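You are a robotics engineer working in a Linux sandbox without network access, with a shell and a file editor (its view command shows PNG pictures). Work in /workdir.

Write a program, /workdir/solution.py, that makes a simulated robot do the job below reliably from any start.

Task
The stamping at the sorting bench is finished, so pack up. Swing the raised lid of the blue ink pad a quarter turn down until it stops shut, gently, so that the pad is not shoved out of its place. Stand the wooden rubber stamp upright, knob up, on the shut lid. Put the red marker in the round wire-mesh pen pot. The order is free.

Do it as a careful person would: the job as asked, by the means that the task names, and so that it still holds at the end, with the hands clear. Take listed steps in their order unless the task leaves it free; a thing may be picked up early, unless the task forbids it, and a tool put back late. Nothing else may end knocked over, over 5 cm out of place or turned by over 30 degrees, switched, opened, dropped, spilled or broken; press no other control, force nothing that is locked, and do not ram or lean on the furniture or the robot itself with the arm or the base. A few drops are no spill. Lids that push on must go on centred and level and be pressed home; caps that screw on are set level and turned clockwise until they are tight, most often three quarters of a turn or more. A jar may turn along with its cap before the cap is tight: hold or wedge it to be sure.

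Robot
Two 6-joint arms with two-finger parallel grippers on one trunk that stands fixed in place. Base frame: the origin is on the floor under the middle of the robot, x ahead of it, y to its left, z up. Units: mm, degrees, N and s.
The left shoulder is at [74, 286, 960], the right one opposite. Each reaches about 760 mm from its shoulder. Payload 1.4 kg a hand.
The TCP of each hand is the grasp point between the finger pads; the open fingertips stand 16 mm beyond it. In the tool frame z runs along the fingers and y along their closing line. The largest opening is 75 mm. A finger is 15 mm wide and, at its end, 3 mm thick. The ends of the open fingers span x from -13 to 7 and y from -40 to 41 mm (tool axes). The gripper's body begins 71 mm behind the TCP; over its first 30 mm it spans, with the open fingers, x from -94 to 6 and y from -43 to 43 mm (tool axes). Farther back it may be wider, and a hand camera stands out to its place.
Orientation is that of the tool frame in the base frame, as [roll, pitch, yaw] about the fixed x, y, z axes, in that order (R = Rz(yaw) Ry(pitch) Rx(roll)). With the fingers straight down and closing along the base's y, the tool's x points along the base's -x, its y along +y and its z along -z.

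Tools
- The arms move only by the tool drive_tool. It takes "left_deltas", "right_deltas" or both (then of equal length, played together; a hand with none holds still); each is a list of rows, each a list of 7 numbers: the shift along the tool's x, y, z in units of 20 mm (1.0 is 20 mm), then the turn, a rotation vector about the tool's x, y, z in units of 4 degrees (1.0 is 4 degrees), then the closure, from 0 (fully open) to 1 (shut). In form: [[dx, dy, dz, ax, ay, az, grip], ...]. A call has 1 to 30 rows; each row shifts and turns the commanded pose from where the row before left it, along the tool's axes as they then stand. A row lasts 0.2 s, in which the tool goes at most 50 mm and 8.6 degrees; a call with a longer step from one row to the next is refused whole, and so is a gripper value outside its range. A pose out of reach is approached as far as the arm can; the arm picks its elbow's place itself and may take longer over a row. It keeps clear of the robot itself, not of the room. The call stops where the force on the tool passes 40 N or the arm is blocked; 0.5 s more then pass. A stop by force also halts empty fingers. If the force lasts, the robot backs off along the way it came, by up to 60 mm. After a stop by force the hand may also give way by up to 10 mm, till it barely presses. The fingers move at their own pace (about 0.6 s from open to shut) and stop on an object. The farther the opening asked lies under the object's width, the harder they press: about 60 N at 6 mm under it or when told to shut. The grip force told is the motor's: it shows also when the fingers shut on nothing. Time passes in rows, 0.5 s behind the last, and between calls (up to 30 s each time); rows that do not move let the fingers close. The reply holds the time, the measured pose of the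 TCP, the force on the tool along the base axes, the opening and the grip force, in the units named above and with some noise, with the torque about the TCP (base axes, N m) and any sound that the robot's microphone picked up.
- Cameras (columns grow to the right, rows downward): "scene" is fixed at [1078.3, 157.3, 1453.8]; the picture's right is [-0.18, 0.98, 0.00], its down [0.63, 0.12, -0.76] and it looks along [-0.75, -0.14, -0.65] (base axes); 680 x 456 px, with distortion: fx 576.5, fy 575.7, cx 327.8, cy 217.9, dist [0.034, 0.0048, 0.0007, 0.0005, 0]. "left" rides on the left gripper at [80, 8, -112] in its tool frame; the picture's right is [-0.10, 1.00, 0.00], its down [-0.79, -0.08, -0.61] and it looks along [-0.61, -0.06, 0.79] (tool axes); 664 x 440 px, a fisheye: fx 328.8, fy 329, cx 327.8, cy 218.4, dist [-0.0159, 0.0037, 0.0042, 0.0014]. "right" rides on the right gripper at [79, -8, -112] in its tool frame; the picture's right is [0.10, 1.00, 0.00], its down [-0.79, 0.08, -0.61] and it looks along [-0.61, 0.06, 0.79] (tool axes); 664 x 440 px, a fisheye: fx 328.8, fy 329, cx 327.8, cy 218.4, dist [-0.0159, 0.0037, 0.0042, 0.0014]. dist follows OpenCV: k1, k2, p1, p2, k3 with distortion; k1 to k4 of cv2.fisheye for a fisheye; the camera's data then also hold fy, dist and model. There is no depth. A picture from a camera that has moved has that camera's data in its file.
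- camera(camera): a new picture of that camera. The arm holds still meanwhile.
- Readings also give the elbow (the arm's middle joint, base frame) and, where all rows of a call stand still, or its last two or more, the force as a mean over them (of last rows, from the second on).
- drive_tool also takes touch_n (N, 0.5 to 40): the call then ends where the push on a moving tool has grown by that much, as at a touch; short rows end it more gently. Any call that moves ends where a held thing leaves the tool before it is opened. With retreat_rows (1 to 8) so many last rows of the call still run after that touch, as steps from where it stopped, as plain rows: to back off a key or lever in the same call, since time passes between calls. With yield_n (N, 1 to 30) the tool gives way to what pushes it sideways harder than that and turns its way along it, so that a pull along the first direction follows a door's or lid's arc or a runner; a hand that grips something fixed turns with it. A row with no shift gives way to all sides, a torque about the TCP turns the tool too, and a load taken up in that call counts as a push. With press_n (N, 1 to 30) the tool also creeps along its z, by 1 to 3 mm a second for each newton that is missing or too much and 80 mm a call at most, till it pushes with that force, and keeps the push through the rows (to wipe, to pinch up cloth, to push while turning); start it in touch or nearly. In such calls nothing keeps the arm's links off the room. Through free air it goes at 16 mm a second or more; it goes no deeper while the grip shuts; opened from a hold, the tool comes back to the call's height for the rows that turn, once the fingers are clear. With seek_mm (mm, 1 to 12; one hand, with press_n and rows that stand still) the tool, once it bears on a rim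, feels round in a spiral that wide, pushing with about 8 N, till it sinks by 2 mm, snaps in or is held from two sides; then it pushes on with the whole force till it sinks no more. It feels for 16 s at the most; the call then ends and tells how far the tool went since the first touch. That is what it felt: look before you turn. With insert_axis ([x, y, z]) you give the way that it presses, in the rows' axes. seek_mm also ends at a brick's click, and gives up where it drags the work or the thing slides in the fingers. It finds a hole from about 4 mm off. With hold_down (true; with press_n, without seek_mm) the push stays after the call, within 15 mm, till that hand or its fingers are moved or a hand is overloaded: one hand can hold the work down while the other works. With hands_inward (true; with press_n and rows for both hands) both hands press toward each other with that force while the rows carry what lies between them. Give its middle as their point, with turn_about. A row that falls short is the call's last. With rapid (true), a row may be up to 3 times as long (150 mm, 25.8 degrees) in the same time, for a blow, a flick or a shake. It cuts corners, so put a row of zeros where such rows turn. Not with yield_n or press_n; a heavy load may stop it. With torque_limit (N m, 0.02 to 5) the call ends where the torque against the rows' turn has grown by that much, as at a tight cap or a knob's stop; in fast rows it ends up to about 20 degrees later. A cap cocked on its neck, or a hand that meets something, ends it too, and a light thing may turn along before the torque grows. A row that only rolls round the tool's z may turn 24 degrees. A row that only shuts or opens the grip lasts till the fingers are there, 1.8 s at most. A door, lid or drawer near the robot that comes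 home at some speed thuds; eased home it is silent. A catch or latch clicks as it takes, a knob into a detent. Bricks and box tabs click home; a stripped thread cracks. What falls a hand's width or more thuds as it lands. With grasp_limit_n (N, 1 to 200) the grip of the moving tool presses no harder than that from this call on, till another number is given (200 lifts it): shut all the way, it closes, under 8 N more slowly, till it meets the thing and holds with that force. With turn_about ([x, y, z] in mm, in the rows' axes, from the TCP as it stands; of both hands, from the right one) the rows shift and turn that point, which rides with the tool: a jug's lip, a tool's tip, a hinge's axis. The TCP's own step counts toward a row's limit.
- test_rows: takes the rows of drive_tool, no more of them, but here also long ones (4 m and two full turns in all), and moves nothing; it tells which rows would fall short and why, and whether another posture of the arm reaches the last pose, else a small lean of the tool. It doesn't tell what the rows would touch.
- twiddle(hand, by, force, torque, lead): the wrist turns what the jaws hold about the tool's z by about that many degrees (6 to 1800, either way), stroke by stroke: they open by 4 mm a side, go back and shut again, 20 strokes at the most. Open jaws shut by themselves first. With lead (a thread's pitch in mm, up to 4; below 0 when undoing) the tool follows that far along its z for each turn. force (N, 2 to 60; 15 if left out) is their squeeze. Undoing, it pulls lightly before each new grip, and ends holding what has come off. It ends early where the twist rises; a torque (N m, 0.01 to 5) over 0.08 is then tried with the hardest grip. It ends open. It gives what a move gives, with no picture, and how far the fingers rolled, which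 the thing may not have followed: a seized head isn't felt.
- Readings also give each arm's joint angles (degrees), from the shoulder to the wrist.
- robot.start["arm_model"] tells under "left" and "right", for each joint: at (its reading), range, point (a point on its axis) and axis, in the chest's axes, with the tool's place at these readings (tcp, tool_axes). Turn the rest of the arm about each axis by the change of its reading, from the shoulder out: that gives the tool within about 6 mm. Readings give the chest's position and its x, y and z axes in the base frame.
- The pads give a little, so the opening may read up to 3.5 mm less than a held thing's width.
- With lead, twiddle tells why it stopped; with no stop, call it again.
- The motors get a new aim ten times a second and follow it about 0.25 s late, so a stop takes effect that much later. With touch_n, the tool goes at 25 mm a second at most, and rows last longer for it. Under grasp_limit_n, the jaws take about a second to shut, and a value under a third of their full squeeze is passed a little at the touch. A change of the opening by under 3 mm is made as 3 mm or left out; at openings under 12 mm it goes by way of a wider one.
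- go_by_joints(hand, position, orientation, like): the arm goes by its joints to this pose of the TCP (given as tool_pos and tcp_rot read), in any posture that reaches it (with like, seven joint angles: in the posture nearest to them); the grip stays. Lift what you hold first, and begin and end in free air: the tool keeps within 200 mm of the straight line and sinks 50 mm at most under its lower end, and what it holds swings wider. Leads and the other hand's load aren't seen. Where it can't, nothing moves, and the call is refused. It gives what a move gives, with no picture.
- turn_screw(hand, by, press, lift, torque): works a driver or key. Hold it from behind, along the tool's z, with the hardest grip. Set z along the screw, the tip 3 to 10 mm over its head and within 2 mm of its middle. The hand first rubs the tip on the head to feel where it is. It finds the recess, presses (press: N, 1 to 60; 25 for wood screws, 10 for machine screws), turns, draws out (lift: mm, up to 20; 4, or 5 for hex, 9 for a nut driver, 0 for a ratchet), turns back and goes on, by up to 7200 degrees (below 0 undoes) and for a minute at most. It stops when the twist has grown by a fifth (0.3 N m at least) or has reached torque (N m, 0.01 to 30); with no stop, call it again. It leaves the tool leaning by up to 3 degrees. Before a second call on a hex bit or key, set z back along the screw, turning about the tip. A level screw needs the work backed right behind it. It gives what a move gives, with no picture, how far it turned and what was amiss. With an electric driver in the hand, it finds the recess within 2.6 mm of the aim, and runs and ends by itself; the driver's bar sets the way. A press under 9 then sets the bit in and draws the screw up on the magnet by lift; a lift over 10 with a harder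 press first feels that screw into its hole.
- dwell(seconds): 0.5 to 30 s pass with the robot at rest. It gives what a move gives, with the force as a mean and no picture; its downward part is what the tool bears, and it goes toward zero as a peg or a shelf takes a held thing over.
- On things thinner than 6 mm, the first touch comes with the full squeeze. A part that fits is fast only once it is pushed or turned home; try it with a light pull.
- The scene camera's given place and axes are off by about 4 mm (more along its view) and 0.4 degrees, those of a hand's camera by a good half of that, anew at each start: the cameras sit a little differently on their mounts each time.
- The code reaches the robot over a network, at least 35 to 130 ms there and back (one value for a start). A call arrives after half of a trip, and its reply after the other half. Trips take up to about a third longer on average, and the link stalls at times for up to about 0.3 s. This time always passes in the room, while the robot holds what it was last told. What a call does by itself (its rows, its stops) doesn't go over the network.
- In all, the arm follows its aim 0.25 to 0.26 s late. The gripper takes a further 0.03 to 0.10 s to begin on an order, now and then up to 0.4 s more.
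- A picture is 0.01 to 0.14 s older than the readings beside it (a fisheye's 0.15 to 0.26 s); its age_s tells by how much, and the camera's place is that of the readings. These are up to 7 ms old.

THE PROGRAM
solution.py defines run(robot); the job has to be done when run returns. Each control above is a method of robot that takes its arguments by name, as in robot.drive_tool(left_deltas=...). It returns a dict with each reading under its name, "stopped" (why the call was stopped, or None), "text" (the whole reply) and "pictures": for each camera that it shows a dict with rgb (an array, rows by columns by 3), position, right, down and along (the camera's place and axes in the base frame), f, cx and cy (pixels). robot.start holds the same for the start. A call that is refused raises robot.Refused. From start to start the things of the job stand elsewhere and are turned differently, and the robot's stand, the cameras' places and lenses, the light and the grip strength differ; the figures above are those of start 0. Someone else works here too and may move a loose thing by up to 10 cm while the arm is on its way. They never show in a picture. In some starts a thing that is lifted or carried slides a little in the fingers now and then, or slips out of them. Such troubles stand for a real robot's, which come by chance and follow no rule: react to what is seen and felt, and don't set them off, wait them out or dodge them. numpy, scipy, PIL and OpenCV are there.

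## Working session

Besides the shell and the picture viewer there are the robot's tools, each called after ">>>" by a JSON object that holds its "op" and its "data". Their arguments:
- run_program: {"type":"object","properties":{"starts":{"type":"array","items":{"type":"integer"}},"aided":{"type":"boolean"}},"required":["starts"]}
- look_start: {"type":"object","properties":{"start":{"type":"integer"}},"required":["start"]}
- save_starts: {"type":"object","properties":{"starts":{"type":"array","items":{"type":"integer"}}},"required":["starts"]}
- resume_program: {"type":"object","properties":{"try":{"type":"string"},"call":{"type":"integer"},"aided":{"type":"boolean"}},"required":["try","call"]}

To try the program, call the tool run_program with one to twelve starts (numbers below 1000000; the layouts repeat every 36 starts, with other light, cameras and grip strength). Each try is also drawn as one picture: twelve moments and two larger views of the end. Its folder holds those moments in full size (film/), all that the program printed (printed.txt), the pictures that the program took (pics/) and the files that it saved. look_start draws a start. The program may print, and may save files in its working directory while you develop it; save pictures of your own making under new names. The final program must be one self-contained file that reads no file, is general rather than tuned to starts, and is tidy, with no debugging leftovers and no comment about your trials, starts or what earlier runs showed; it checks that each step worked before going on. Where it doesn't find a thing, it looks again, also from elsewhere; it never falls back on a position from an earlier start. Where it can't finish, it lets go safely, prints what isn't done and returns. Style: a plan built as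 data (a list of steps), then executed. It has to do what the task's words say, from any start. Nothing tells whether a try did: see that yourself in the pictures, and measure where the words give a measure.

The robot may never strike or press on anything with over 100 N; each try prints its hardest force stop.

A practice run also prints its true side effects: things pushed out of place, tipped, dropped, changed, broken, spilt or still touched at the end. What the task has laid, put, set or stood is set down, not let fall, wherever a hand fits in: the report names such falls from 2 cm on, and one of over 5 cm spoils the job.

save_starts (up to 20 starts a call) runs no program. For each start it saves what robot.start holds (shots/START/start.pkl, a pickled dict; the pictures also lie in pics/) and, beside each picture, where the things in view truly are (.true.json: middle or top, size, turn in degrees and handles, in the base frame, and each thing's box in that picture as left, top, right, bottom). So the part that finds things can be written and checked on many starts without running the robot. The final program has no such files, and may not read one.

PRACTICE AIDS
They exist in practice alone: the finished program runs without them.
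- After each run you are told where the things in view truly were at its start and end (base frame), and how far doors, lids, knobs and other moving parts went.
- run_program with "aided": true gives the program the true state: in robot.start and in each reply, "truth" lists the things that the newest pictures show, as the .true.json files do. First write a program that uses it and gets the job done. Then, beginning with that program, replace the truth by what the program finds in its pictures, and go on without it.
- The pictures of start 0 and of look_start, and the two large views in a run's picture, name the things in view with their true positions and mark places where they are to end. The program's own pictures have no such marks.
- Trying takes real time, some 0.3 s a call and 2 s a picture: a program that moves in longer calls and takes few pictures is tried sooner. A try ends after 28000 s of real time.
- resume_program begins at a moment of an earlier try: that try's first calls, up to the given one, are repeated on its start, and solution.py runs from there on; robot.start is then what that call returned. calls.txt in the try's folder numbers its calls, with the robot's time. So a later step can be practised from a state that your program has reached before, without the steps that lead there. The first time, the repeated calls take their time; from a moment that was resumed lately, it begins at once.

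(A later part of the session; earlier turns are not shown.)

```bash
cd /workdir; wc -l src/*; cat src/f_job.py
```

```text
  108 src/a_head.py
  200 src/b_shapes.py
  337 src/c_view.py
  250 src/d_arm.py
  342 src/e_plan.py
  487 src/f_job.py
 1724 total


# ---------------------------------------------------------------- the job

class Job:
    def __init__(self, robot):
        self.robot, self.things, self.missed, self.glanced = robot, Things(), {}, {}
        self.forms = {shape.name: [shape] for shape in (OPEN_PAD, POT, MARKER, STAMP)}
        self.arms = [Arm(robot, side) for side in ("left", "right")]
        self.arm, self.pad_place, scene = self.arms[0], None, robot.start["pictures"]["scene"]
        self.gains = {arm.side: Lens(arm.picture, arm.camera).white_balance(PALM_FACE, PALM_TINT) for arm in self.arms}
        self.gains["scene"] = Lens(scene, camera_pose(scene)).white_balance(CROSSBEAM_TOP, CROSSBEAM_TINT)

    # ---- moving about

    def planner(self):
        """For the working arm, which also has to mind the other one unless that is parked."""
        others = [ball for arm in self.arms if arm is not self.arm and not arm.parked for ball in arm.balls()]
        return Planner(self.arm, self.things, others)

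    def travel(self, target, opening=OPEN):
        arm = self.arm
        opening, speed = (arm.opening, 22) if arm.load else (opening, 35)
        if opening < arm.opening:
            arm.grip(opening, 3)
        arm.follow(arm.as_read(self.planner().route(target, max(opening, arm.width))), speed, opening)

    def retire(self, arm):
        self.arm = arm
        self.withdraw()
        self.travel(arm.home, arm.opening)

    def park(self):
        """Both arms go home. Where one is stuck, the other makes room first."""
        for arm in 2 * sorted(self.arms, key=lambda arm: arm is not self.arm):
            if not arm.parked:
                self.do([(Job.retire, arm)])
        if not all(arm.parked for arm in self.arms):
            raise Setback("the hands are not clear of the bench")

    def take_turn(self, arm):
        """Only one arm at a time is over the bench."""
        if not all(other.parked for other in self.arms if other is not arm):
            self.park()
        self.arm = arm

    def withdraw(self):
        """Straight up, until hand and load are clear of everything."""
        arm = self.arm
        if arm.pressing:
            arm.relax()
        poses = arm.pose.shifted(np.outer(range(0, 161, 20), Z))
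        costs = self.planner().strain(poses, arm.width if arm.load else OPEN, (), arm.load)
        rise = np.argmin(np.maximum(costs + BARRED * (poses.at[:, 2] < BENCH_Z + 120), 4))
        if rise:
            arm.line(poses[rise].shifted(12 * Z), 12)

    def face(self, name, near):
        """Go to where, close to a pose, the hand's camera sees a thing well."""
        self.travel(*cheapest([self.planner().vantage(near, self.things[name])], f"see the {name}"))

    def overlook(self, thing, height, swing=0):
        """Take either empty hand to where it looks down on a thing."""
        plans = []
        for arm, pitch in product(self.arms, (0, 20, 40)):
            near = Pose([*thing.place[:2], BENCH_Z + height], hand_axes(heading_of(thing.place - arm.base) + swing, pitch))
            cost, pose = Planner(arm, self.things).vantage(near, thing)
            plans.append((cost + pitch / 30 + 3 * (arm is not self.arm), arm, pose))
        arm, pose = cheapest(plans, f"see the {thing.shape.name}")
        self.take_turn(arm)
        self.travel(pose)

    # ---- looking

    def view(self, arm=None):
        """A picture from the scene camera or a hand's. The hand's also shows how its load sits."""
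        camera = arm.side if arm else "scene"
        picture = self.robot.camera(camera=camera)["pictures"][camera]
        view = View({**picture, "rgb": np.minimum(picture["rgb"] * self.gains[camera], 255)})
        if arm:
            arm.reading = view.camera @ arm.camera.inverse()
            view.mount(arm)
            view.blind = arm.lens(arm.width).blind
            if arm.load:
                arm.load = arm.load._replace(pose=view.find_held(arm.load.shape, arm.pose, arm.load.grasped))
                view.blind = arm.lens(arm.width, arm.load).blind
        for other in self.arms:
            if other is not arm:
                view.hide_balls(other.balls())
        return view

    def glance(self, but=None):
        """Note which things the scene camera plainly sees to have been moved, and tell their names.
        It need not agree with a hand's camera, as long as it agrees with its own earlier sighting."""
        view, moved = self.view(), []
        for name, old in self.things.items():
            new = name != but and view.find_again(old, [old.shape])
            if not new or new.matches(self.glanced.get(name, old), 15):
                continue
            if np.linalg.norm(new.place - old.place) < 35:
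                if new.score > 1:
                    self.glanced[name] = new
            elif view.share_seen(old.shape, old.pose) > 0.7 or view.share_seen(new.shape, new.pose) > 0.9:
                self.things[name] = self.glanced[name] = new
                moved.append(name)
        return moved

    def locate(self, *names):
        """Find the things whose places are not known: by the scene camera where it is sure, else by a search.
        Where a hand has just missed a thing, the search comes first."""
        lost = [name for name in names if self.forms[name] and not (name in self.things and self.things[name].score)]
        if not lost:
            self.glance()
            return
        self.park()
        for name in lost:
            self.things.pop(name, None)
        view = self.view()
        guesses = {name: view.find_any(self.forms[name], 400 * X, 750) for name in lost}
        sure = {name: found[0] for name, found in guesses.items() if found and found[0].score > 1.2}
        for name, found in sure.items():
            if not (name in self.missed and found.matches(self.missed[name], 40)):
                self.things[name] = self.glanced[name] = found
        for name in lost:
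            if name not in self.things:
                self.search(name, guesses[name])
        self.things = Things({**sure, **self.things})

    def search(self, name, guesses):
        """Look from above at the likely places, until two pictures from different sides agree on the thing."""
        places = [*guesses[:1], *filter(None, [self.missed.get(name)]), *self.things.values(), *guesses[1:4]]
        for swing in (0, 35, -35) * 3:
            if not places:
                break
            near = places.pop(0)
            if self.do([(Job.overlook, near, 190, swing)]):
                for found in self.view(self.arm).find_any(self.forms[name], near.place, 260)[:1]:
                    if found.score > 1 and any(found.matches(guess, 35) for guess in guesses):
                        self.things[name] = found
                        return
                    if found.score > 1:
                        guesses, places = [found, *guesses], [found, *places]

    def look(self, name):
        """Find a thing anew with the working hand's camera, and learn from it how the hand is held."""
        self.glance(but=name)
        old, view = self.things[name], self.view(self.arm)
        new = view.find_again(old, self.forms[name])
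        if new is None or new.score < 0.45:
            self.lose(name)
        self.things[name] = new
        if new.shape is not old.shape:
            raise Setback(f"the {name} is not as it was thought to be")
        self.arm.learn(new)
        view.mount(self.arm)
        self.note_neighbours(view, new)
        return view

    def note_neighbours(self, view, thing):
        """Narrow gaps are best judged within one picture."""
        for name, old in self.things.items():
            close = old is not thing and np.linalg.norm(old.place - thing.place) < old.shape.span + thing.shape.span + 20
            if close and view.share_seen(old.shape, old.pose) > 0.7:
                new = view.held_still().find_again(old, [old.shape])
                if new and new.score > 1:
                    self.things[name] = new

    def confirm(self, name):
        """A further look from where the hand is. The thing may be hidden or hard to make out from there."""
        if moved := self.glance(but=name):
            raise Setback(f"the {moved[0]} has been moved")
        view, old = self.view(self.arm), self.things[name]
        new, in_sight = view.find_again(old, [old.shape]), view.share_seen(old.shape, old.pose) > 0.55
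        if new and not new.matches(old):
            self.things[name] = new
            raise Setback(f"the {name} has been moved")
        if in_sight and not new and view.edge_evidence(old.shape, old.pose, 4) < 0.62:
            self.lose(name)
        if in_sight and new and new.score > 0.9 + np.linalg.norm(turn_vector(new.tilt)) / 8:
            self.things[name] = new
            self.arm.learn(new)

    def pad_home(self):
        """The pose that the pad had before it was first handled, in the frame that it has now.
        Both are best taken from the scene camera, whose errors are the same each time."""
        self.park()
        old = self.things[Pad.name]
        new = self.view().find_again(old, [old.shape])
        pose = new.pose if new and new.score > 0.9 and new.matches(old, 60) else old.pose
        self.pad_place = self.pad_place or pose
        return pose.inverse() @ self.pad_place

    def assume(self, shape):
        self.things[shape.name], self.forms[shape.name] = self.things[shape.name]._replace(shape=shape), [shape]

    def doubt_everything(self):
        self.things.update({name: thing._replace(score=0.0) for name, thing in self.things.items()})

    def lose(self, name):
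        """Until it has been looked for, the hand still keeps clear of where it was."""
        self.missed[name] = self.things[name] = self.things[name]._replace(score=0.0)
        raise Setback(f"the {name} is not where it was")

    # ---- handling

    def approach(self, name, grasp, opening):
        """Bring the open fingers round a thing, and see on the way that it stays where it is."""
        arm = self.arm
        self.travel(grasp().shifted(50 * Z), opening)
        self.confirm(name)
        arm.settle(grasp().shifted(27 * Z), 3)
        self.confirm(name)
        if grasp().at[2] - tip_depth(grasp().axes) > BENCH_Z + 5:
            arm.settle(grasp().shifted(14 * Z), 2)
            arm.settle(grasp(), 2)
        elif not -12 < arm.lower(grasp(), 12) < 12:
            raise Setback(f"the fingertips did not find the bench beside the {name}")

    def raise_lid(self):
        """A lid that has fallen flat open offers nothing to push on, so it is first stood up."""
        self.forms[Pad.name] = PAD_FORMS
        for plan in (Planner.raise_or_slide, Planner.raise_lid):
            if self.things[Pad.name].shape is FLAT_PAD:
                self.lead_pad(partial(plan, home=self.pad_home()))

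    def restore_pad(self):
        """A pad that was slid or swivelled for that is put back as it lay."""
        for _ in range(3):
            if not self.pad_place or self.things[Pad.name].shape is not OPEN_PAD or astray(home := self.pad_home()) < IN_PLACE:
                return
            self.attempt([(Job.lead_pad, partial(Planner.move_pad_home, home=home))])

    def lead_pad(self, plan):
        """Pinch the lid and lead it along a planned way.
        The pinch is light, except on a side wall, where the lid would sag about the fingers' closing line."""
        way, _, _, arm = cheapest([(*plan(Planner(arm, self.things)), arm) for arm in self.arms], "take hold of the lid")
        self.take_turn(arm)

        def path():
            return self.things[Pad.name].pose @ way

        self.face(Pad.name, path()[0].shifted(100 * Z))
        self.look(Pad.name)
        way, opening, goal = cheapest([plan(self.planner())], "take hold of the lid")
        self.approach(Pad.name, lambda: path()[0], opening)
        arm.relax()
        arm.shunned.append((arm.pose.axes, 4))
        try:
            arm.grip(0.0, 1, grasp_limit_n=FULL_GRIP if abs(way[0].axes[0, 1]) > 0.7 else 1)
            if not 1 < arm.width < 12:
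                raise Setback(f"the grip on the lid is {arm.width} mm wide")
            arm.follow(arm.aim_for(path().shifted(arm.pose.at - path()[0].at)), 8)
            arm.relax()
            self.things[Pad.name] = goal._replace(pose=self.things[Pad.name].pose @ goal.pose)
        finally:
            arm.grip(opening - 10, 1)
            arm.grip(opening - 10, 0, grasp_limit_n=FULL_GRIP)
            arm.line(arm.pose.backed(30), 8)
        self.withdraw()

    def shut_lid(self):
        """Draw the shut fingertips slowly over the hinge from behind the lid, then feel that it lies on the pad."""
        if self.things[Pad.name].shape is not OPEN_PAD:
            return
        axes, arm = cheapest([(*Planner(arm, self.things).push(), arm) for arm in self.arms], "reach the lid")
        self.take_turn(arm)

        def arc():
            return push_path(self.things[Pad.name].pose, axes, np.linspace(PUSH_START, 12, 24))

        self.face(Pad.name, arc()[0].shifted(90 * Z))
        self.look(Pad.name)
        axes, = cheapest([self.planner().push()], "reach the lid")
        self.face(Pad.name, arc()[0].shifted(55 * Z))
        self.confirm(Pad.name)
        self.travel(arc()[0].shifted(50 * Z), 0.0)
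        self.confirm(Pad.name)
        arm.settle(arc()[0], 3)
        self.confirm(Pad.name)
        arm.follow(arm.aim_for(arc()), 5)
        pad = self.things[Pad.name] = self.things[Pad.name]._replace(shape=SHUT_PAD)
        arm.lower(push_path(pad.pose, axes, [0])[0], 6, push=0)
        arm.line(arm.pose.shifted(60 * Z))

    def bring_near(self, errand):
        """Where neither hand can take a thing straight to its goal, first lay it somewhere better."""
        def least_cost(things):
            return min(Planner(arm, things).carry(errand)[0] for arm in self.arms)

        if least_cost(self.things) < BARRED:
            return
        origin = self.things[errand.name]
        goals, entries, cost = on_bench(self.things, origin, self.things[errand.target].place)
        cost += [least_cost(Things({**self.things, errand.name: origin._replace(pose=goal)})) for goal in goals]
        relay = errand._replace(target=BENCH, goals=lambda things: (goals, entries, cost))
        self.pick(relay)
        self.set_down(relay)
        self.locate(errand.name)

    def pick(self, errand):
        name = errand.name
        choice, _, arm = cheapest([(*Planner(arm, self.things).carry(errand), arm) for arm in self.arms], f"take the {name}")
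        self.take_turn(arm)

        def grasp():
            return errand.grasps(self.things[name].pose)[0][choice]

        self.face(name, grasp().shifted(100 * Z))
        self.look(name)
        choice, opening = cheapest([self.planner().carry(errand)], f"take the {name}")
        self.approach(name, grasp, opening)
        held = grasp().inverse() @ self.things[name].pose
        self.confirm(name)
        arm.grip(0.0, 6)
        origin = self.missed[name] = self.things.pop(name)
        self.forms[name] = errand.forms
        if not errand.width[0] < arm.width < errand.width[1]:
            arm.grip(opening, 4)
            raise Setback(f"the grip on the {name} is {arm.width} mm wide")
        arm.load = Load(origin, held, held)
        arm.line(arm.pose.shifted(60 * Z), 10)

    def set_down(self, errand):
        arm, what = self.arm, f"set the {errand.name} down"

        def hand(stage):
            return errand.goals(self.things)[stage][choice] @ arm.load.pose.inverse()

        self.glance()
        choice, = cheapest([self.planner().set_down(errand, arm.load)], what)
        if errand.target != BENCH:
            self.face(errand.target, hand(ENTRY))
            self.look(errand.target)
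            choice, = cheapest([self.planner().set_down(errand, arm.load, as_held=True)], what)
        self.travel(hand(ENTRY))
        if errand.target != BENCH:
            self.confirm(errand.target)
        arm.settle(hand(ENTRY), 4)
        leeway = 32 if errand.target == Pot.name else 18
        if not -leeway < arm.lower(hand(GOAL), leeway) < leeway:
            raise Setback(f"the {errand.name} did not come to rest at the right height")
        if errand.target != BENCH:
            self.confirm(errand.target)
        self.let_go(errand.free)

    def let_go(self, opening):
        arm = self.arm
        arm.load = None
        arm.grip(arm.width + 3, 2)
        arm.grip(opening, 5)
        arm.line(arm.pose.backed(50), 10)
        arm.line(arm.pose.shifted(50 * Z), 20)

    def deliver(self):
        """Try once more to take the load where it belongs."""
        if self.arm.load:
            self.set_down(ERRANDS[self.arm.load.shape.name])

    def put_back(self):
        """Free the hand: set its load down on the bench, best where it lay."""
        if self.arm.load:
            origin = self.arm.load.origin
            goals = on_bench(self.things, origin, origin.place)
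            self.set_down(ERRANDS[origin.shape.name]._replace(target=BENCH, goals=lambda things: goals))

    def put_down_here(self):
        """The last resort to free the hand: straight down until something bears the load."""
        arm = self.arm
        if arm.load:
            try:
                arm.lower(arm.pose.shifted((BENCH_Z - arm.pose.at[2]) * Z), 0)
            finally:
                self.let_go(arm.width + 25)

    # ---- checking

    def check_lid(self):
        """From above, the lid's bright top shows where the felt was. Once shut, it stays so."""
        self.locate(Pad.name)
        self.overlook(self.things[Pad.name], 130)
        self.look(Pad.name)
        pad = self.things[Pad.name]
        if pad.shape is not SHUT_PAD or pad.score < 1.1:
            raise Setback("the lid is not seen to be shut")
        self.assume(SHUT_PAD)

    def require_shut_lid(self):
        if self.things[Pad.name].shape is not SHUT_PAD:
            raise Setback("the lid is not shut")

    def require_empty_pot(self):
        """The marker may stick out of the pot, until it has been found elsewhere."""
        if Marker.name not in self.things:
            raise Setback("the marker is not on the bench")
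        self.assume(POT)

    def check_marker(self):
        """Its red barrel shows in the pot's mouth, and it is not lying beside the pot. It need not be looked for again."""
        for swing in (0, 40, -40) * (Marker.name not in self.things):
            self.assume(FULL_POT)
            self.overlook(self.things[Pot.name], 225, swing)
            view, pot = self.look(Pot.name), self.things[Pot.name]
            if any(lying.score > 1 and not lying.overlaps(pot) for lying in view.find(MARKER, pot.place, 190)):
                break
            if view.area(RED, pot.pose.outer(ring(Pot.RADIUS, Pot.HEIGHT, 10)[0])) > 100:
                self.forms[Marker.name] = []
                return
        raise Setback("the marker is not in the pot")

    def check_stamp(self):
        """It stands upright, well inside the lid's edges."""
        for swing in (0, 40) * (Stamp.name not in self.things):
            pad = self.things[Pad.name]
            self.overlook(Sighting(STAMP_ON_LID, pad.pose @ STAMP_ON_LID.rest), 160, swing)
            view = self.view(self.arm)
            for stamp in view.find_any([STAMP_ON_LID, *STAMP_TO_LID.forms[1:]], pad.place, 130)[:1]:
                if stamp.shape is STAMP_ON_LID and stamp.score > 1:
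                    view.hide_balls(carried(stamp.pose, Stamp.balls))
                    pad = view.find_again(pad, [SHUT_PAD])
                    if pad and np.all(abs(pad.pose.inner(stamp.pose.at)[:2]) < [32, 22]):
                        self.things[Stamp.name], self.things[Pad.name] = stamp, pad
                        return
        raise Setback("the stamp is not standing on the lid")

    # ---- running a list of actions

    def do(self, actions):
        """Whether all actions went through."""
        try:
            for action, *arguments in actions:
                action(self, *arguments)
        except (Setback, self.robot.Refused) as setback:
            print(f"setback: {setback}")
            return False
        return True

    def attempt(self, actions):
        """The same, but after a setback the hand is left empty and clear."""
        if self.do(actions):
            return True
        self.arm.shunned.append((self.arm.pose.axes, 1))
        any(self.do(recovery) for recovery in RECOVERIES)
        return False

    def try_step(self, step):
        """Only the checks tell whether a step is done."""
        self.attempt(step.actions)
        return self.attempt(step.checks)


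# ---------------------------------------------------------------- the plan

Step = namedtuple("Step", "title actions checks")
ROUNDS, TRIES = 3, 3
PLAN = [
    Step("shut the lid of the ink pad",
         actions=[(Job.locate, Pad.name, Pot.name, Marker.name, Stamp.name),
                  (Job.raise_lid,),
                  (Job.restore_pad,),
                  (Job.shut_lid,)],
         checks=[(Job.check_lid,)]),
    Step("put the marker in the pen pot",
         actions=[(Job.locate, Pot.name, Marker.name),
                  (Job.require_empty_pot,),
                  (Job.bring_near, MARKER_TO_POT),
                  (Job.pick, MARKER_TO_POT),
                  (Job.set_down, MARKER_TO_POT)],
         checks=[(Job.check_marker,)]),
    Step("stand the stamp on the shut lid",
         actions=[(Job.locate, Pad.name, Stamp.name),
                  (Job.require_shut_lid,),
                  (Job.bring_near, STAMP_TO_LID),
                  (Job.pick, STAMP_TO_LID),
                  (Job.set_down, STAMP_TO_LID)],
         checks=[(Job.check_stamp,)]),
]
RECOVERIES = 2 * [[(Job.withdraw,), (Job.deliver,)]] + 3 * [[(Job.withdraw,), (Job.put_back,)]] + [[(Job.put_down_here,)]]


def run(robot):
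    """A step that fails is taken up afresh after the others, which may have cleared its way."""
    job, undone = Job(robot), PLAN
    for _ in range(ROUNDS):
        undone = [step for step in undone if not any(job.try_step(step) for _ in range(TRIES))]
        job.doubt_everything()
    any(job.attempt([(Job.park,)]) for _ in range(3))
    print(f"Not done: {'; '.join(step.title for step in undone)}." if undone else "All done.")
```

```bash
cd /workdir; cat src/e_plan.py
```

```text
# ---------------------------------------------------------------- planning

BENCH, BARRED = "bench", 1000.0
CLUTTER_HEIGHT, ROUTE_LIFTS = 70.0, (0, 25, 55, 95, 150)
ROBOT_FRONT = np.array([450 * Y, -450 * Y, 250 * X])
PUSH_RADIUS, PUSH_START = 52.0, OPEN_PAD.lid_angle + 42
RAISE_ANGLES, IN_PLACE = np.linspace(180, 80, 19), 18.0
# Places on a flat lid's low walls (x, y in the pad's frame), each wall's heading, and how far it may pivot in a pinch.
LID_WALLS = np.array([*product([-34, 0, 34], [106], [0], [6, 11]), *product([-53.5, 53.5], [82], [90], [0])])
GOAL, ENTRY = 0, 1


class Things(dict):
    """The last sighting of each thing, by name."""

    def __missing__(self, name):
        raise Setback(f"the {name} was not found")


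class Area:
    """The convex hull of points, seen from above."""

    def __init__(self, points):
        self.edges = ConvexHull(np.vstack(points)[:, :2]).equations

    def beyond(self, points):
        return (points[..., :2] @ self.edges[:, :2].T + self.edges[:, 2]).max(-1)


def heading_of(direction):
    return np.degrees(np.arctan2(direction[1], direction[0]))


def tip_depth(axes):
    """How far the fingertips reach below the TCP."""
    return -(axes[..., 2, :] @ (FINGERTIP * [1, 0, 1]).T).min(-1)


def tips_at(points, axes):
    """Tool poses with the fingertips' ends over the points, and their lowest corners level with them."""
    return Pose(points - axes @ [0, 0, 16.0] * [1, 1, 0] + tip_depth(axes)[..., None] * Z, axes)


def stances(bearing):
    """The choices for the tool's axes where only the fingertips matter, and a cost for each."""
    swing, pitch, roll = grid(range(-60, 61, 20), range(0, 61, 10), range(-90, 91, 30))
    return hand_axes(bearing + swing, pitch, roll), np.square(pitch / 45) + np.square(swing / 120) + np.square(roll / 120)


def best_of(plans):
    """The first item of each plan is its cost."""
    return min(plans, key=lambda plan: plan[0], default=[np.inf])


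def cheapest(plans, what):
    plan = best_of(plans)
    if plan[0] >= BARRED:
        raise Setback(f"there is no free way to {what}")
    return plan[1:]


class Planner:
    """Rates an arm's poses by how near they come to its joints' ends, to the things around and to what has failed."""

    def __init__(self, arm, things, other_arm=()):
        self.arm, self.things = arm, things
        self.robot = TRUNK + [Ball(ball[:3], ball[3] + 8) for ball in other_arm]
        seen = [*things.values(), arm.load.origin] if arm.load else things.values()
        corners = [thing.place + (thing.shape.span + 40) * turn(Z, range(0, 360, 45)) @ X for thing in seen]
        self.among_things, self.uncluttered = Area(corners or [ROBOT_FRONT]), Area([*corners, ROBOT_FRONT])

    def clearance(self, balls, but=()):
        points = balls[..., :3]
        gaps = [solid.distance(points) for solid in self.robot]
        if BENCH not in but:
            gaps.append(points[..., 2] - BENCH_Z)
        for name, thing in self.things.items():
            if name not in but:
                gaps += [solid.distance(thing.pose.inner(points)) for solid in thing.shape.solids]
        return (np.min(gaps, axis=0) - balls[..., 3]).min(-1)

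    def trespass(self, balls):
        """How deep balls dip into the clutter that may stand beyond the things of the job."""
        depths = np.minimum(self.uncluttered.beyond(balls), BENCH_Z + CLUTTER_HEIGHT - balls[..., 2])
        return np.maximum(depths + balls[..., 3], 0).max(-1)

    def strain(self, poses, opening, touching=(), load=None):
        """A cost for each pose, BARRED or more where it won't do. Only fingertips and load may near what is named."""
        angles, slack = self.arm.linkage.inverse(self.arm.as_read(poses))
        cost, able = np.square(np.maximum(16 - slack, 0) / 7) + BARRED * (slack < 1.5), slack > -1
        cost[~able] += BARRED
        shunned = sum(price * (np.linalg.norm(poses.axes - axes, axis=(-2, -1)) < 0.45) for axes, price in self.arm.shunned)
        cost += np.maximum(shunned - 1, 0)
        if not able.any():
            return cost
        hand, links = self.arm.linkage.balls(angles[able], opening)
        held = (load.shape.name,) if load else ()
        gaps = [self.clearance(hand[:, :2 * TIP_BALLS], (*touching, *held)), self.clearance(hand[:, 2 * TIP_BALLS:], held),
                self.clearance(links[:, 4:], held),
                np.linalg.norm(links[..., :3] - hand[:, -1:, :3], axis=-1).min(-1) - links[0, 0, 3] - hand[0, -1, 3]]
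        if load:
            burden = carried(poses[able], load.balls)
            gaps.append(self.clearance(burden, (*touching, *held)))
            cost[able] += np.square(np.maximum(self.among_things.beyond(burden.mean(1)) + 30, 0) / 30)
        gaps = np.array(gaps)
        cost[able] += np.square(np.maximum(28 - gaps, 0) / 12).sum(0) + BARRED * (gaps.min(0) < 1)
        cost[able] += np.square(self.trespass(hand) / 15)
        return cost

    def route(self, end, opening):
        """A fine path to a pose: straight or by the joints, as low as is safe."""
        start, linkage, shares = self.arm.pose, self.arm.linkage, np.linspace(0, 1, 25)
        options = []
        for rise, fall, by_joints in product(ROUTE_LIFTS, ROUTE_LIFTS, (False, True)):
            a, b = self.arm.eased(start.shifted(rise * Z)), end.shifted(fall * Z)
            ends = linkage.inverse(Pose.join(a, b))[0]
            across = linkage.forward(ends[0] + np.outer(shares, ends[1] - ends[0]))[0] if by_joints else a.toward(b, shares)
            path = Pose.join(start.toward(a, shares[:-1:4]), across, b.toward(end, shares[4::4]))
            costs = self.strain(path, opening, (), self.arm.load)
            gone, left = (separation(path, pose) for pose in (start, end))
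            excess = costs - np.maximum(costs[0] * (gone < 90), costs[-1] * (left < 12))
            if abs(np.diff(linkage.inverse(path)[0], axis=0)).max() < 25:
                options.append((2 * excess.max() + (rise + fall) / 60 + 0.4 * by_joints, path))
        return cheapest(options, f"move the {self.arm.side} hand")[0]

    def vantage(self, near, thing):
        """The cost and the pose, close to the one given and with its axes, from which the hand sees a thing best."""
        x, y, z = grid(np.arange(-140, 141, 20), np.arange(-140, 141, 20), np.arange(0, 121, 20))
        opening = self.arm.width if self.arm.load else OPEN
        poses, lens = near.shifted(np.column_stack([x, y, z])), self.arm.lens(opening, self.arm.load)
        lens.blind = cv2.dilate(lens.blind.astype(np.uint8), np.ones((31, 31))) > 0
        outline = thing.pose.outer(thing.shape.template(thing.pose.inner((near @ lens.camera).at), 12).points)
        points = poses.inverse().outer(outline)
        seen = lens.sees(points) & ~CROSSBEAM.covers((poses @ lens.camera).at[:, None], outline, False)
        sight = lens.camera.inner(points.mean(1))
        cost = np.interp(seen.mean(1), [0, 0.6, 1], [25, 3.2, 0]) + (np.hypot(x, y) + z) / 100 + 3 * (1 - unit(sight)[:, 2])
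        cost += np.maximum(185 - np.linalg.norm(sight, axis=1), 0) / 25 + np.linalg.norm(poses.at - self.arm.pose.at, axis=1) / 500
        best = np.argsort(cost)[:400]
        cost = cost[best] + self.strain(poses[best], opening, (), self.arm.load)
        return cost.min(), poses[best[cost.argmin()]]

    def without_lid(self):
        return Planner(self.arm, {**self.things, Pad.name: self.things[Pad.name]._replace(shape=SHUT_PAD)})

    def push(self):
        """The cost and the tool's axes of the best way to swing the lid shut."""
        pad = self.things[Pad.name]
        axes, cost = stances(heading_of(pad.place - self.arm.base))
        path = push_path(pad.pose, axes, np.linspace(PUSH_START, 0, 6))
        cost += self.without_lid().strain(path, 0, (Pad.name, BENCH)).max(1) + self.strain(path[:, 0], 0, (Pad.name,))
        cost += self.strain(path[:, 0].shifted(50 * Z), 0)
        flanks = FLANKS @ np.swapaxes(axes, 1, 2)
        overhang = np.max(flanks @ -pad.pose.axes[:, 1] / np.maximum(flanks[..., 2], 1), axis=1)
        cost += 1.5 * np.square(np.maximum(overhang, 0))
        return cost.min(), axes[cost.argmin()]

    def lead(self, paths, cost, opening, lid_angles, goal, sink):
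        """The best of the tool's paths that hold the lid, while the pad is led to a goal in its own frame.
        Its cost, the path, the opening to begin with, and the goal. The path's end sinks, to bear the pad onto the bench."""
        pad, touching = self.things[Pad.name].pose, (Pad.name, BENCH)
        pads = ORIGIN.toward(goal.pose, np.linspace(0, 1, len(paths.at)))
        paths = pads[:, None] @ paths
        cost = cost + self.strain(pad @ paths[0], opening, touching) + self.strain(pad @ paths[0].shifted(40 * Z), opening)
        cost += self.without_lid().strain(pad @ paths[3::3], 0, touching).max(0)
        cost += np.minimum(self.without_lid().strain(pad @ paths[-1].backed(30), 0, touching), 15)
        swept = [carried(pad @ frames, Pad.balls) for frames in (pads, pads @ with_lid(lid_angles) @ Pose(Pad.WIDTH * Y))]
        gaps = self.clearance(np.hstack(swept), touching)
        path = paths[:, cost.argmin()].shifted(np.outer(ramp(np.linspace(0, 1, len(pads.at)), 0.65, 0.9), -sink * Z))
        return cost.min() + BARRED * (gaps.min() < min(gaps[0] - 1, 4)), path, opening, goal

    # Below, home is the pose at which the pad is to end, in the frame that it has now.

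    def foresee(self, leads, sequel, home):
        """The best of some leads, counting the cost of what has to follow each."""
        pad, best = self.things[Pad.name].pose, (np.inf,)
        for cost, path, opening, goal in sorted(leads, key=lambda lead: lead[0]):
            if cost < min(best[0] - 10, BARRED):
                later = Planner(self.arm, {**self.things, Pad.name: goal._replace(pose=pad @ goal.pose)})
                best = best_of([best, (cost + sequel(later, goal.pose.inverse() @ home), path, opening, goal)])
        return best

    def raise_lid(self, home):
        """The best way to stand a flat lid up. Where the wrist couldn't follow it round, the pad swivels meanwhile."""
        paths, cost = raise_paths()
        leads = [self.lead(paths, cost + abs(swivel) / 5, 28.0, RAISE_ANGLES, Sighting(OPEN_PAD, slid(0, 0, swivel)), 15)
                 for swivel in range(-80, 81, 10)]
        return self.foresee(leads, Planner.cost_to_go, home)

    def raise_or_slide(self, home):
        """The same, unless it is better first to slide the flat pad to where that is easier."""
        pad, (paths, cost), direct = self.things[Pad.name].pose, raise_paths(), self.raise_lid(home)
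        if direct[0] < 80:
            return direct
        goals = [slid(*slide) for slide in product([-40, 0, 40], [-80, -40, 0, 40], [-40, 0, 40])]
        leads = [self.lead(paths[[0] * len(RAISE_ANGLES)], cost + separation(goal, ORIGIN) / 4, 28.0, 180, Sighting(FLAT_PAD, goal), 3)
                 for goal in goals if self.among_things.beyond((pad @ goal).at) < -60]
        return best_of([direct, self.foresee(leads, lambda later, home: later.raise_lid(home)[0], home)])

    def move_pad(self, goal):
        """The best way to lead the pad by the top of its upright lid, which is leant forward so that it can't fall back."""
        x, flip, pitch = grid([-30, 0, 30], [0, 180], range(-35, 51, 5))
        lids = with_lid(np.interp(range(19), [0, 6], [85, 76]))
        pinches = tips_at(np.outer(x, X) + lids[0].outer([0, 92, 4]), turn(X, 5) @ hand_axes(flip, pitch))
        paths, cost = (lids @ lids[0].inverse())[:, None] @ pinches, np.square(pitch / 35) + abs(x) / 30
        return self.lead(paths, cost, 50.0, 80, Sighting(OPEN_PAD, goal), 9)

    def cost_to_go(self, home):
        return min(15 + self.move_pad(home)[0], 3 * astray(home)) if astray(home) > IN_PLACE else 0

    def move_pad_home(self, home):
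        """All the way, or a part of it where that is easier."""
        stops = [ORIGIN.toward(home, [0.5])[0], Pose(home.at), Pose(np.zeros(3), home.axes)]
        leads = [self.move_pad(stop) for stop in [home, *(stop for stop in stops if astray(stop) > IN_PLACE)]]
        return self.foresee(leads, Planner.cost_to_go, home)

    def set_down(self, errand, load, as_held=False):
        """The cost and the number of the best of an errand's goals for a load, or of those that need little turning."""
        goals, entries, cost = errand.goals(self.things)
        hands = goals @ load.pose.inverse()
        if errand.target != BENCH:
            cost = cost + BARRED * (hands.axes[:, 2] @ self.arm.camera.axes[:, 2] > np.sin(np.radians(errand.gaze)))
        if as_held:
            turns = angle_between(hands, self.arm.pose)
            cost = cost + np.square(turns / 20) + BARRED * (turns > 40)
        cost = cost + self.strain(entries @ load.pose.inverse(), errand.free, (errand.target,), load)
        able = cost < BARRED
        if able.any():
            cost[able] += self.strain(hands[able], errand.free, (errand.target, BENCH), load)
            cost[able] += self.strain(hands[able].backed(45), errand.free, (errand.name,)) / 2
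            cost[able] += angle_between(goals[able], load.origin.pose) / 120
        return cost.min(), cost.argmin()

    def carry(self, errand):
        """The cost of the best way to run an errand, the number of its grasp, and the opening to come with."""
        thing, best = self.things[errand.name], (np.inf, 0, OPEN)
        grasps, grasp_cost = errand.grasps(thing.pose)
        for opening, extra in zip(errand.openings, (0, 5)):
            cost = grasp_cost + extra + self.strain(grasps, opening, (errand.name, BENCH))
            cost += self.strain(grasps.shifted(45 * Z), opening, (errand.name,))
            for i in np.argsort(cost)[:120]:
                if cost[i] >= min(best[0] - 1, BARRED):
                    break
                held = grasps[i].inverse() @ thing.pose
                best = min(best, (cost[i] + self.set_down(errand, Load(thing, held, held))[0], i, opening))
        return best


def slid(x, y, swivel):
    return Pose([x, y, 0], turn(Z, swivel))


def astray(home):
    """How far the pad is from its home, in mm; a degree counts for more."""
    return max(np.linalg.norm(home.at), 1.5 * angle_between(home, ORIGIN))


def round_hinge(pad, height, radius, angles):
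    """Points on an arc about the hinge's line, at angles that count like the lid's."""
    angles = np.radians(angles)[:, None]
    return pad.outer([0, Pad.HALF_WIDTH, height] + radius * (np.sin(angles) * Z - np.cos(angles) * Y))


def push_path(pad, axes, angles):
    """Tool poses that take the shut fingertips over the back of the lid, for each choice of axes and each angle."""
    return tips_at(round_hinge(pad, Pad.TOP, PUSH_RADIUS, angles), axes[..., None, :, :])


def with_lid(angles):
    """The frame that rides with the lid, in the pad's frame. While the lid lies flat, the two are one."""
    hinge = Pose([0, Pad.HALF_WIDTH, Pad.HINGE_Z])
    return hinge @ Pose(np.zeros(3), turn(X, 180 - np.asarray(angles, float))) @ hinge.inverse()


def raise_paths():
    """Tool poses in the pad's frame that take a pinched wall of the lid round the hinge, and a cost for each path."""
    wall, flip, pitch = grid(range(len(LID_WALLS)), [0, 180], range(-45, 51, 5))
    x, y, heading, pivot = LID_WALLS[wall.astype(int)].T
    pinches = tips_at(np.outer(x, X) + np.outer(y, Y) + Z, hand_axes(heading + flip, pitch))
    tips = with_lid(RAISE_ANGLES).outer(pinches.outer(16 * Z))
    axes = with_lid(np.maximum(RAISE_ANGLES[:, None], RAISE_ANGLES[-1] + pivot)).axes @ pinches.axes
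    return Pose(tips - 16 * axes[..., 2], axes), np.square(pitch / 35) + pivot / 2 + 15 * (heading > 0)


# The choices for taking a thing: tool poses and a cost for each.

def stamp_grasps(stamp):
    """Round the knob and square to the stem, a little deep; no deeper than the bench lets the fingertips go."""
    heading, pitch = grid(range(0, 360, 15), range(-30, 61, 10))
    axes, knob = hand_axes(heading, pitch), stamp.outer(Stamp.KNOB)
    at = knob + 4 * axes[:, :, 2] + 7 * axes[:, :, 0]
    at[:, 2] = np.maximum(at[:, 2], BENCH_Z + 1 + tip_depth(axes))
    skew = abs(axes[:, :, 1] @ stamp.axes[:, 2])
    return Pose(at, axes), np.square(pitch / 45) + (pitch < 0) + 40 * np.square(skew) + BARRED * (skew > 0.25)


def marker_grasps(marker):
    """Across the barrel near either end, with the fingertips on the bench."""
    along, pitch, flip = grid([24, 34, 44, 78, 112], np.arange(-40, 41, 5), [0, 180])
    axes = hand_axes(heading_of(marker.axes[:, 2]) + flip, pitch)
    at = marker.outer(np.outer(along, Z)) - 11 * axes[:, :, 2]
    at[:, 2] = BENCH_Z + tip_depth(axes)
    return Pose(at, axes), np.square(pitch / 45) + np.minimum(abs(along - 34) / 30, 1)


# The choices for setting it down: its poses there, those from which it is lowered, and a cost for each.

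def on_lid(things):
    """The stamp upright in the middle of the lid, best with its block along the pad."""
    yaw = np.arange(0, 360, 15.0)
    goals = things[Pad.name].pose @ Pose(Pad.TOP * Z, turn(Z, yaw))
    return goals, goals.shifted(25 * Z), 3 * np.square(np.sin(np.radians(yaw)))


def in_pot(things):
    """The marker on the pot's floor, either end down and near upright; it enters by the middle of the rim."""
    lean, bearing, spin, flip = grid([0, 9, 18], range(0, 360, 45), range(0, 360, 15), [0, 1])
    lean, bearing, spin, flip = (column[(lean > 0) | (bearing == 0)] for column in (lean, bearing, spin, flip))
    pot, axes = things[Pot.name].pose.at, turn(Z, bearing) @ turn(Y, lean) @ turn(Z, spin)
    ends = Pose(np.outer(flip, Z) * Marker.LENGTH, turn(X, 180 * flip))
    feet = pot + 4 * Z - axes[:, :, 2] * [1, 1, 0] * Pot.HEIGHT / 2
    return Pose(feet, axes) @ ends, Pose(pot + (Pot.HEIGHT + 24) * Z, axes) @ ends, np.square(lean / 14)


def on_bench(things, origin, near):
    """A thing as it lay but shifted and turned, on the bench between the other things, best near a given place."""
    places = [origin.place] + [thing.place for name, thing in things.items() if name != origin.shape.name]
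    spots = np.array([origin.place] + [(a + b + c) / 3 for a, b, c in combinations_with_replacement(places, 3)]) * [1, 1, 0]
    spot, yaw = grid(range(len(spots)), range(0, 360, 45))
    spots = spots[spot.astype(int)]
    goals = Pose(spots, turn(Z, yaw)) @ origin.pose.shifted(-origin.place * [1, 1, 0])
    return goals, goals.shifted(35 * Z), np.hypot(*(spots - near)[:, :2].T) / 50


# How a thing is taken and where it goes: how far up the hand's camera may gaze and still see that place, the openings to
# take it (usually, and in a tight spot) and to let it go, its width in the grip, and how it may lie once it has been handled.
Errand = namedtuple("Errand", "name grasps target goals gaze openings free width forms")
MARKER_TO_POT = Errand(Marker.name, marker_grasps, Pot.name, in_pot, -20, (44.0, 28.0), 36.0, (8.0, 19.0), [MARKER])
STAMP_TO_LID = Errand(Stamp.name, stamp_grasps, Pad.name, on_lid, 16, (66.0, 50.0), 56.0, (24.0, 37.0),
                      [STAMP, STAMP_ON_SIDE, STAMP_ON_END])
ERRANDS = {errand.name: errand for errand in (MARKER_TO_POT, STAMP_TO_LID)}
```

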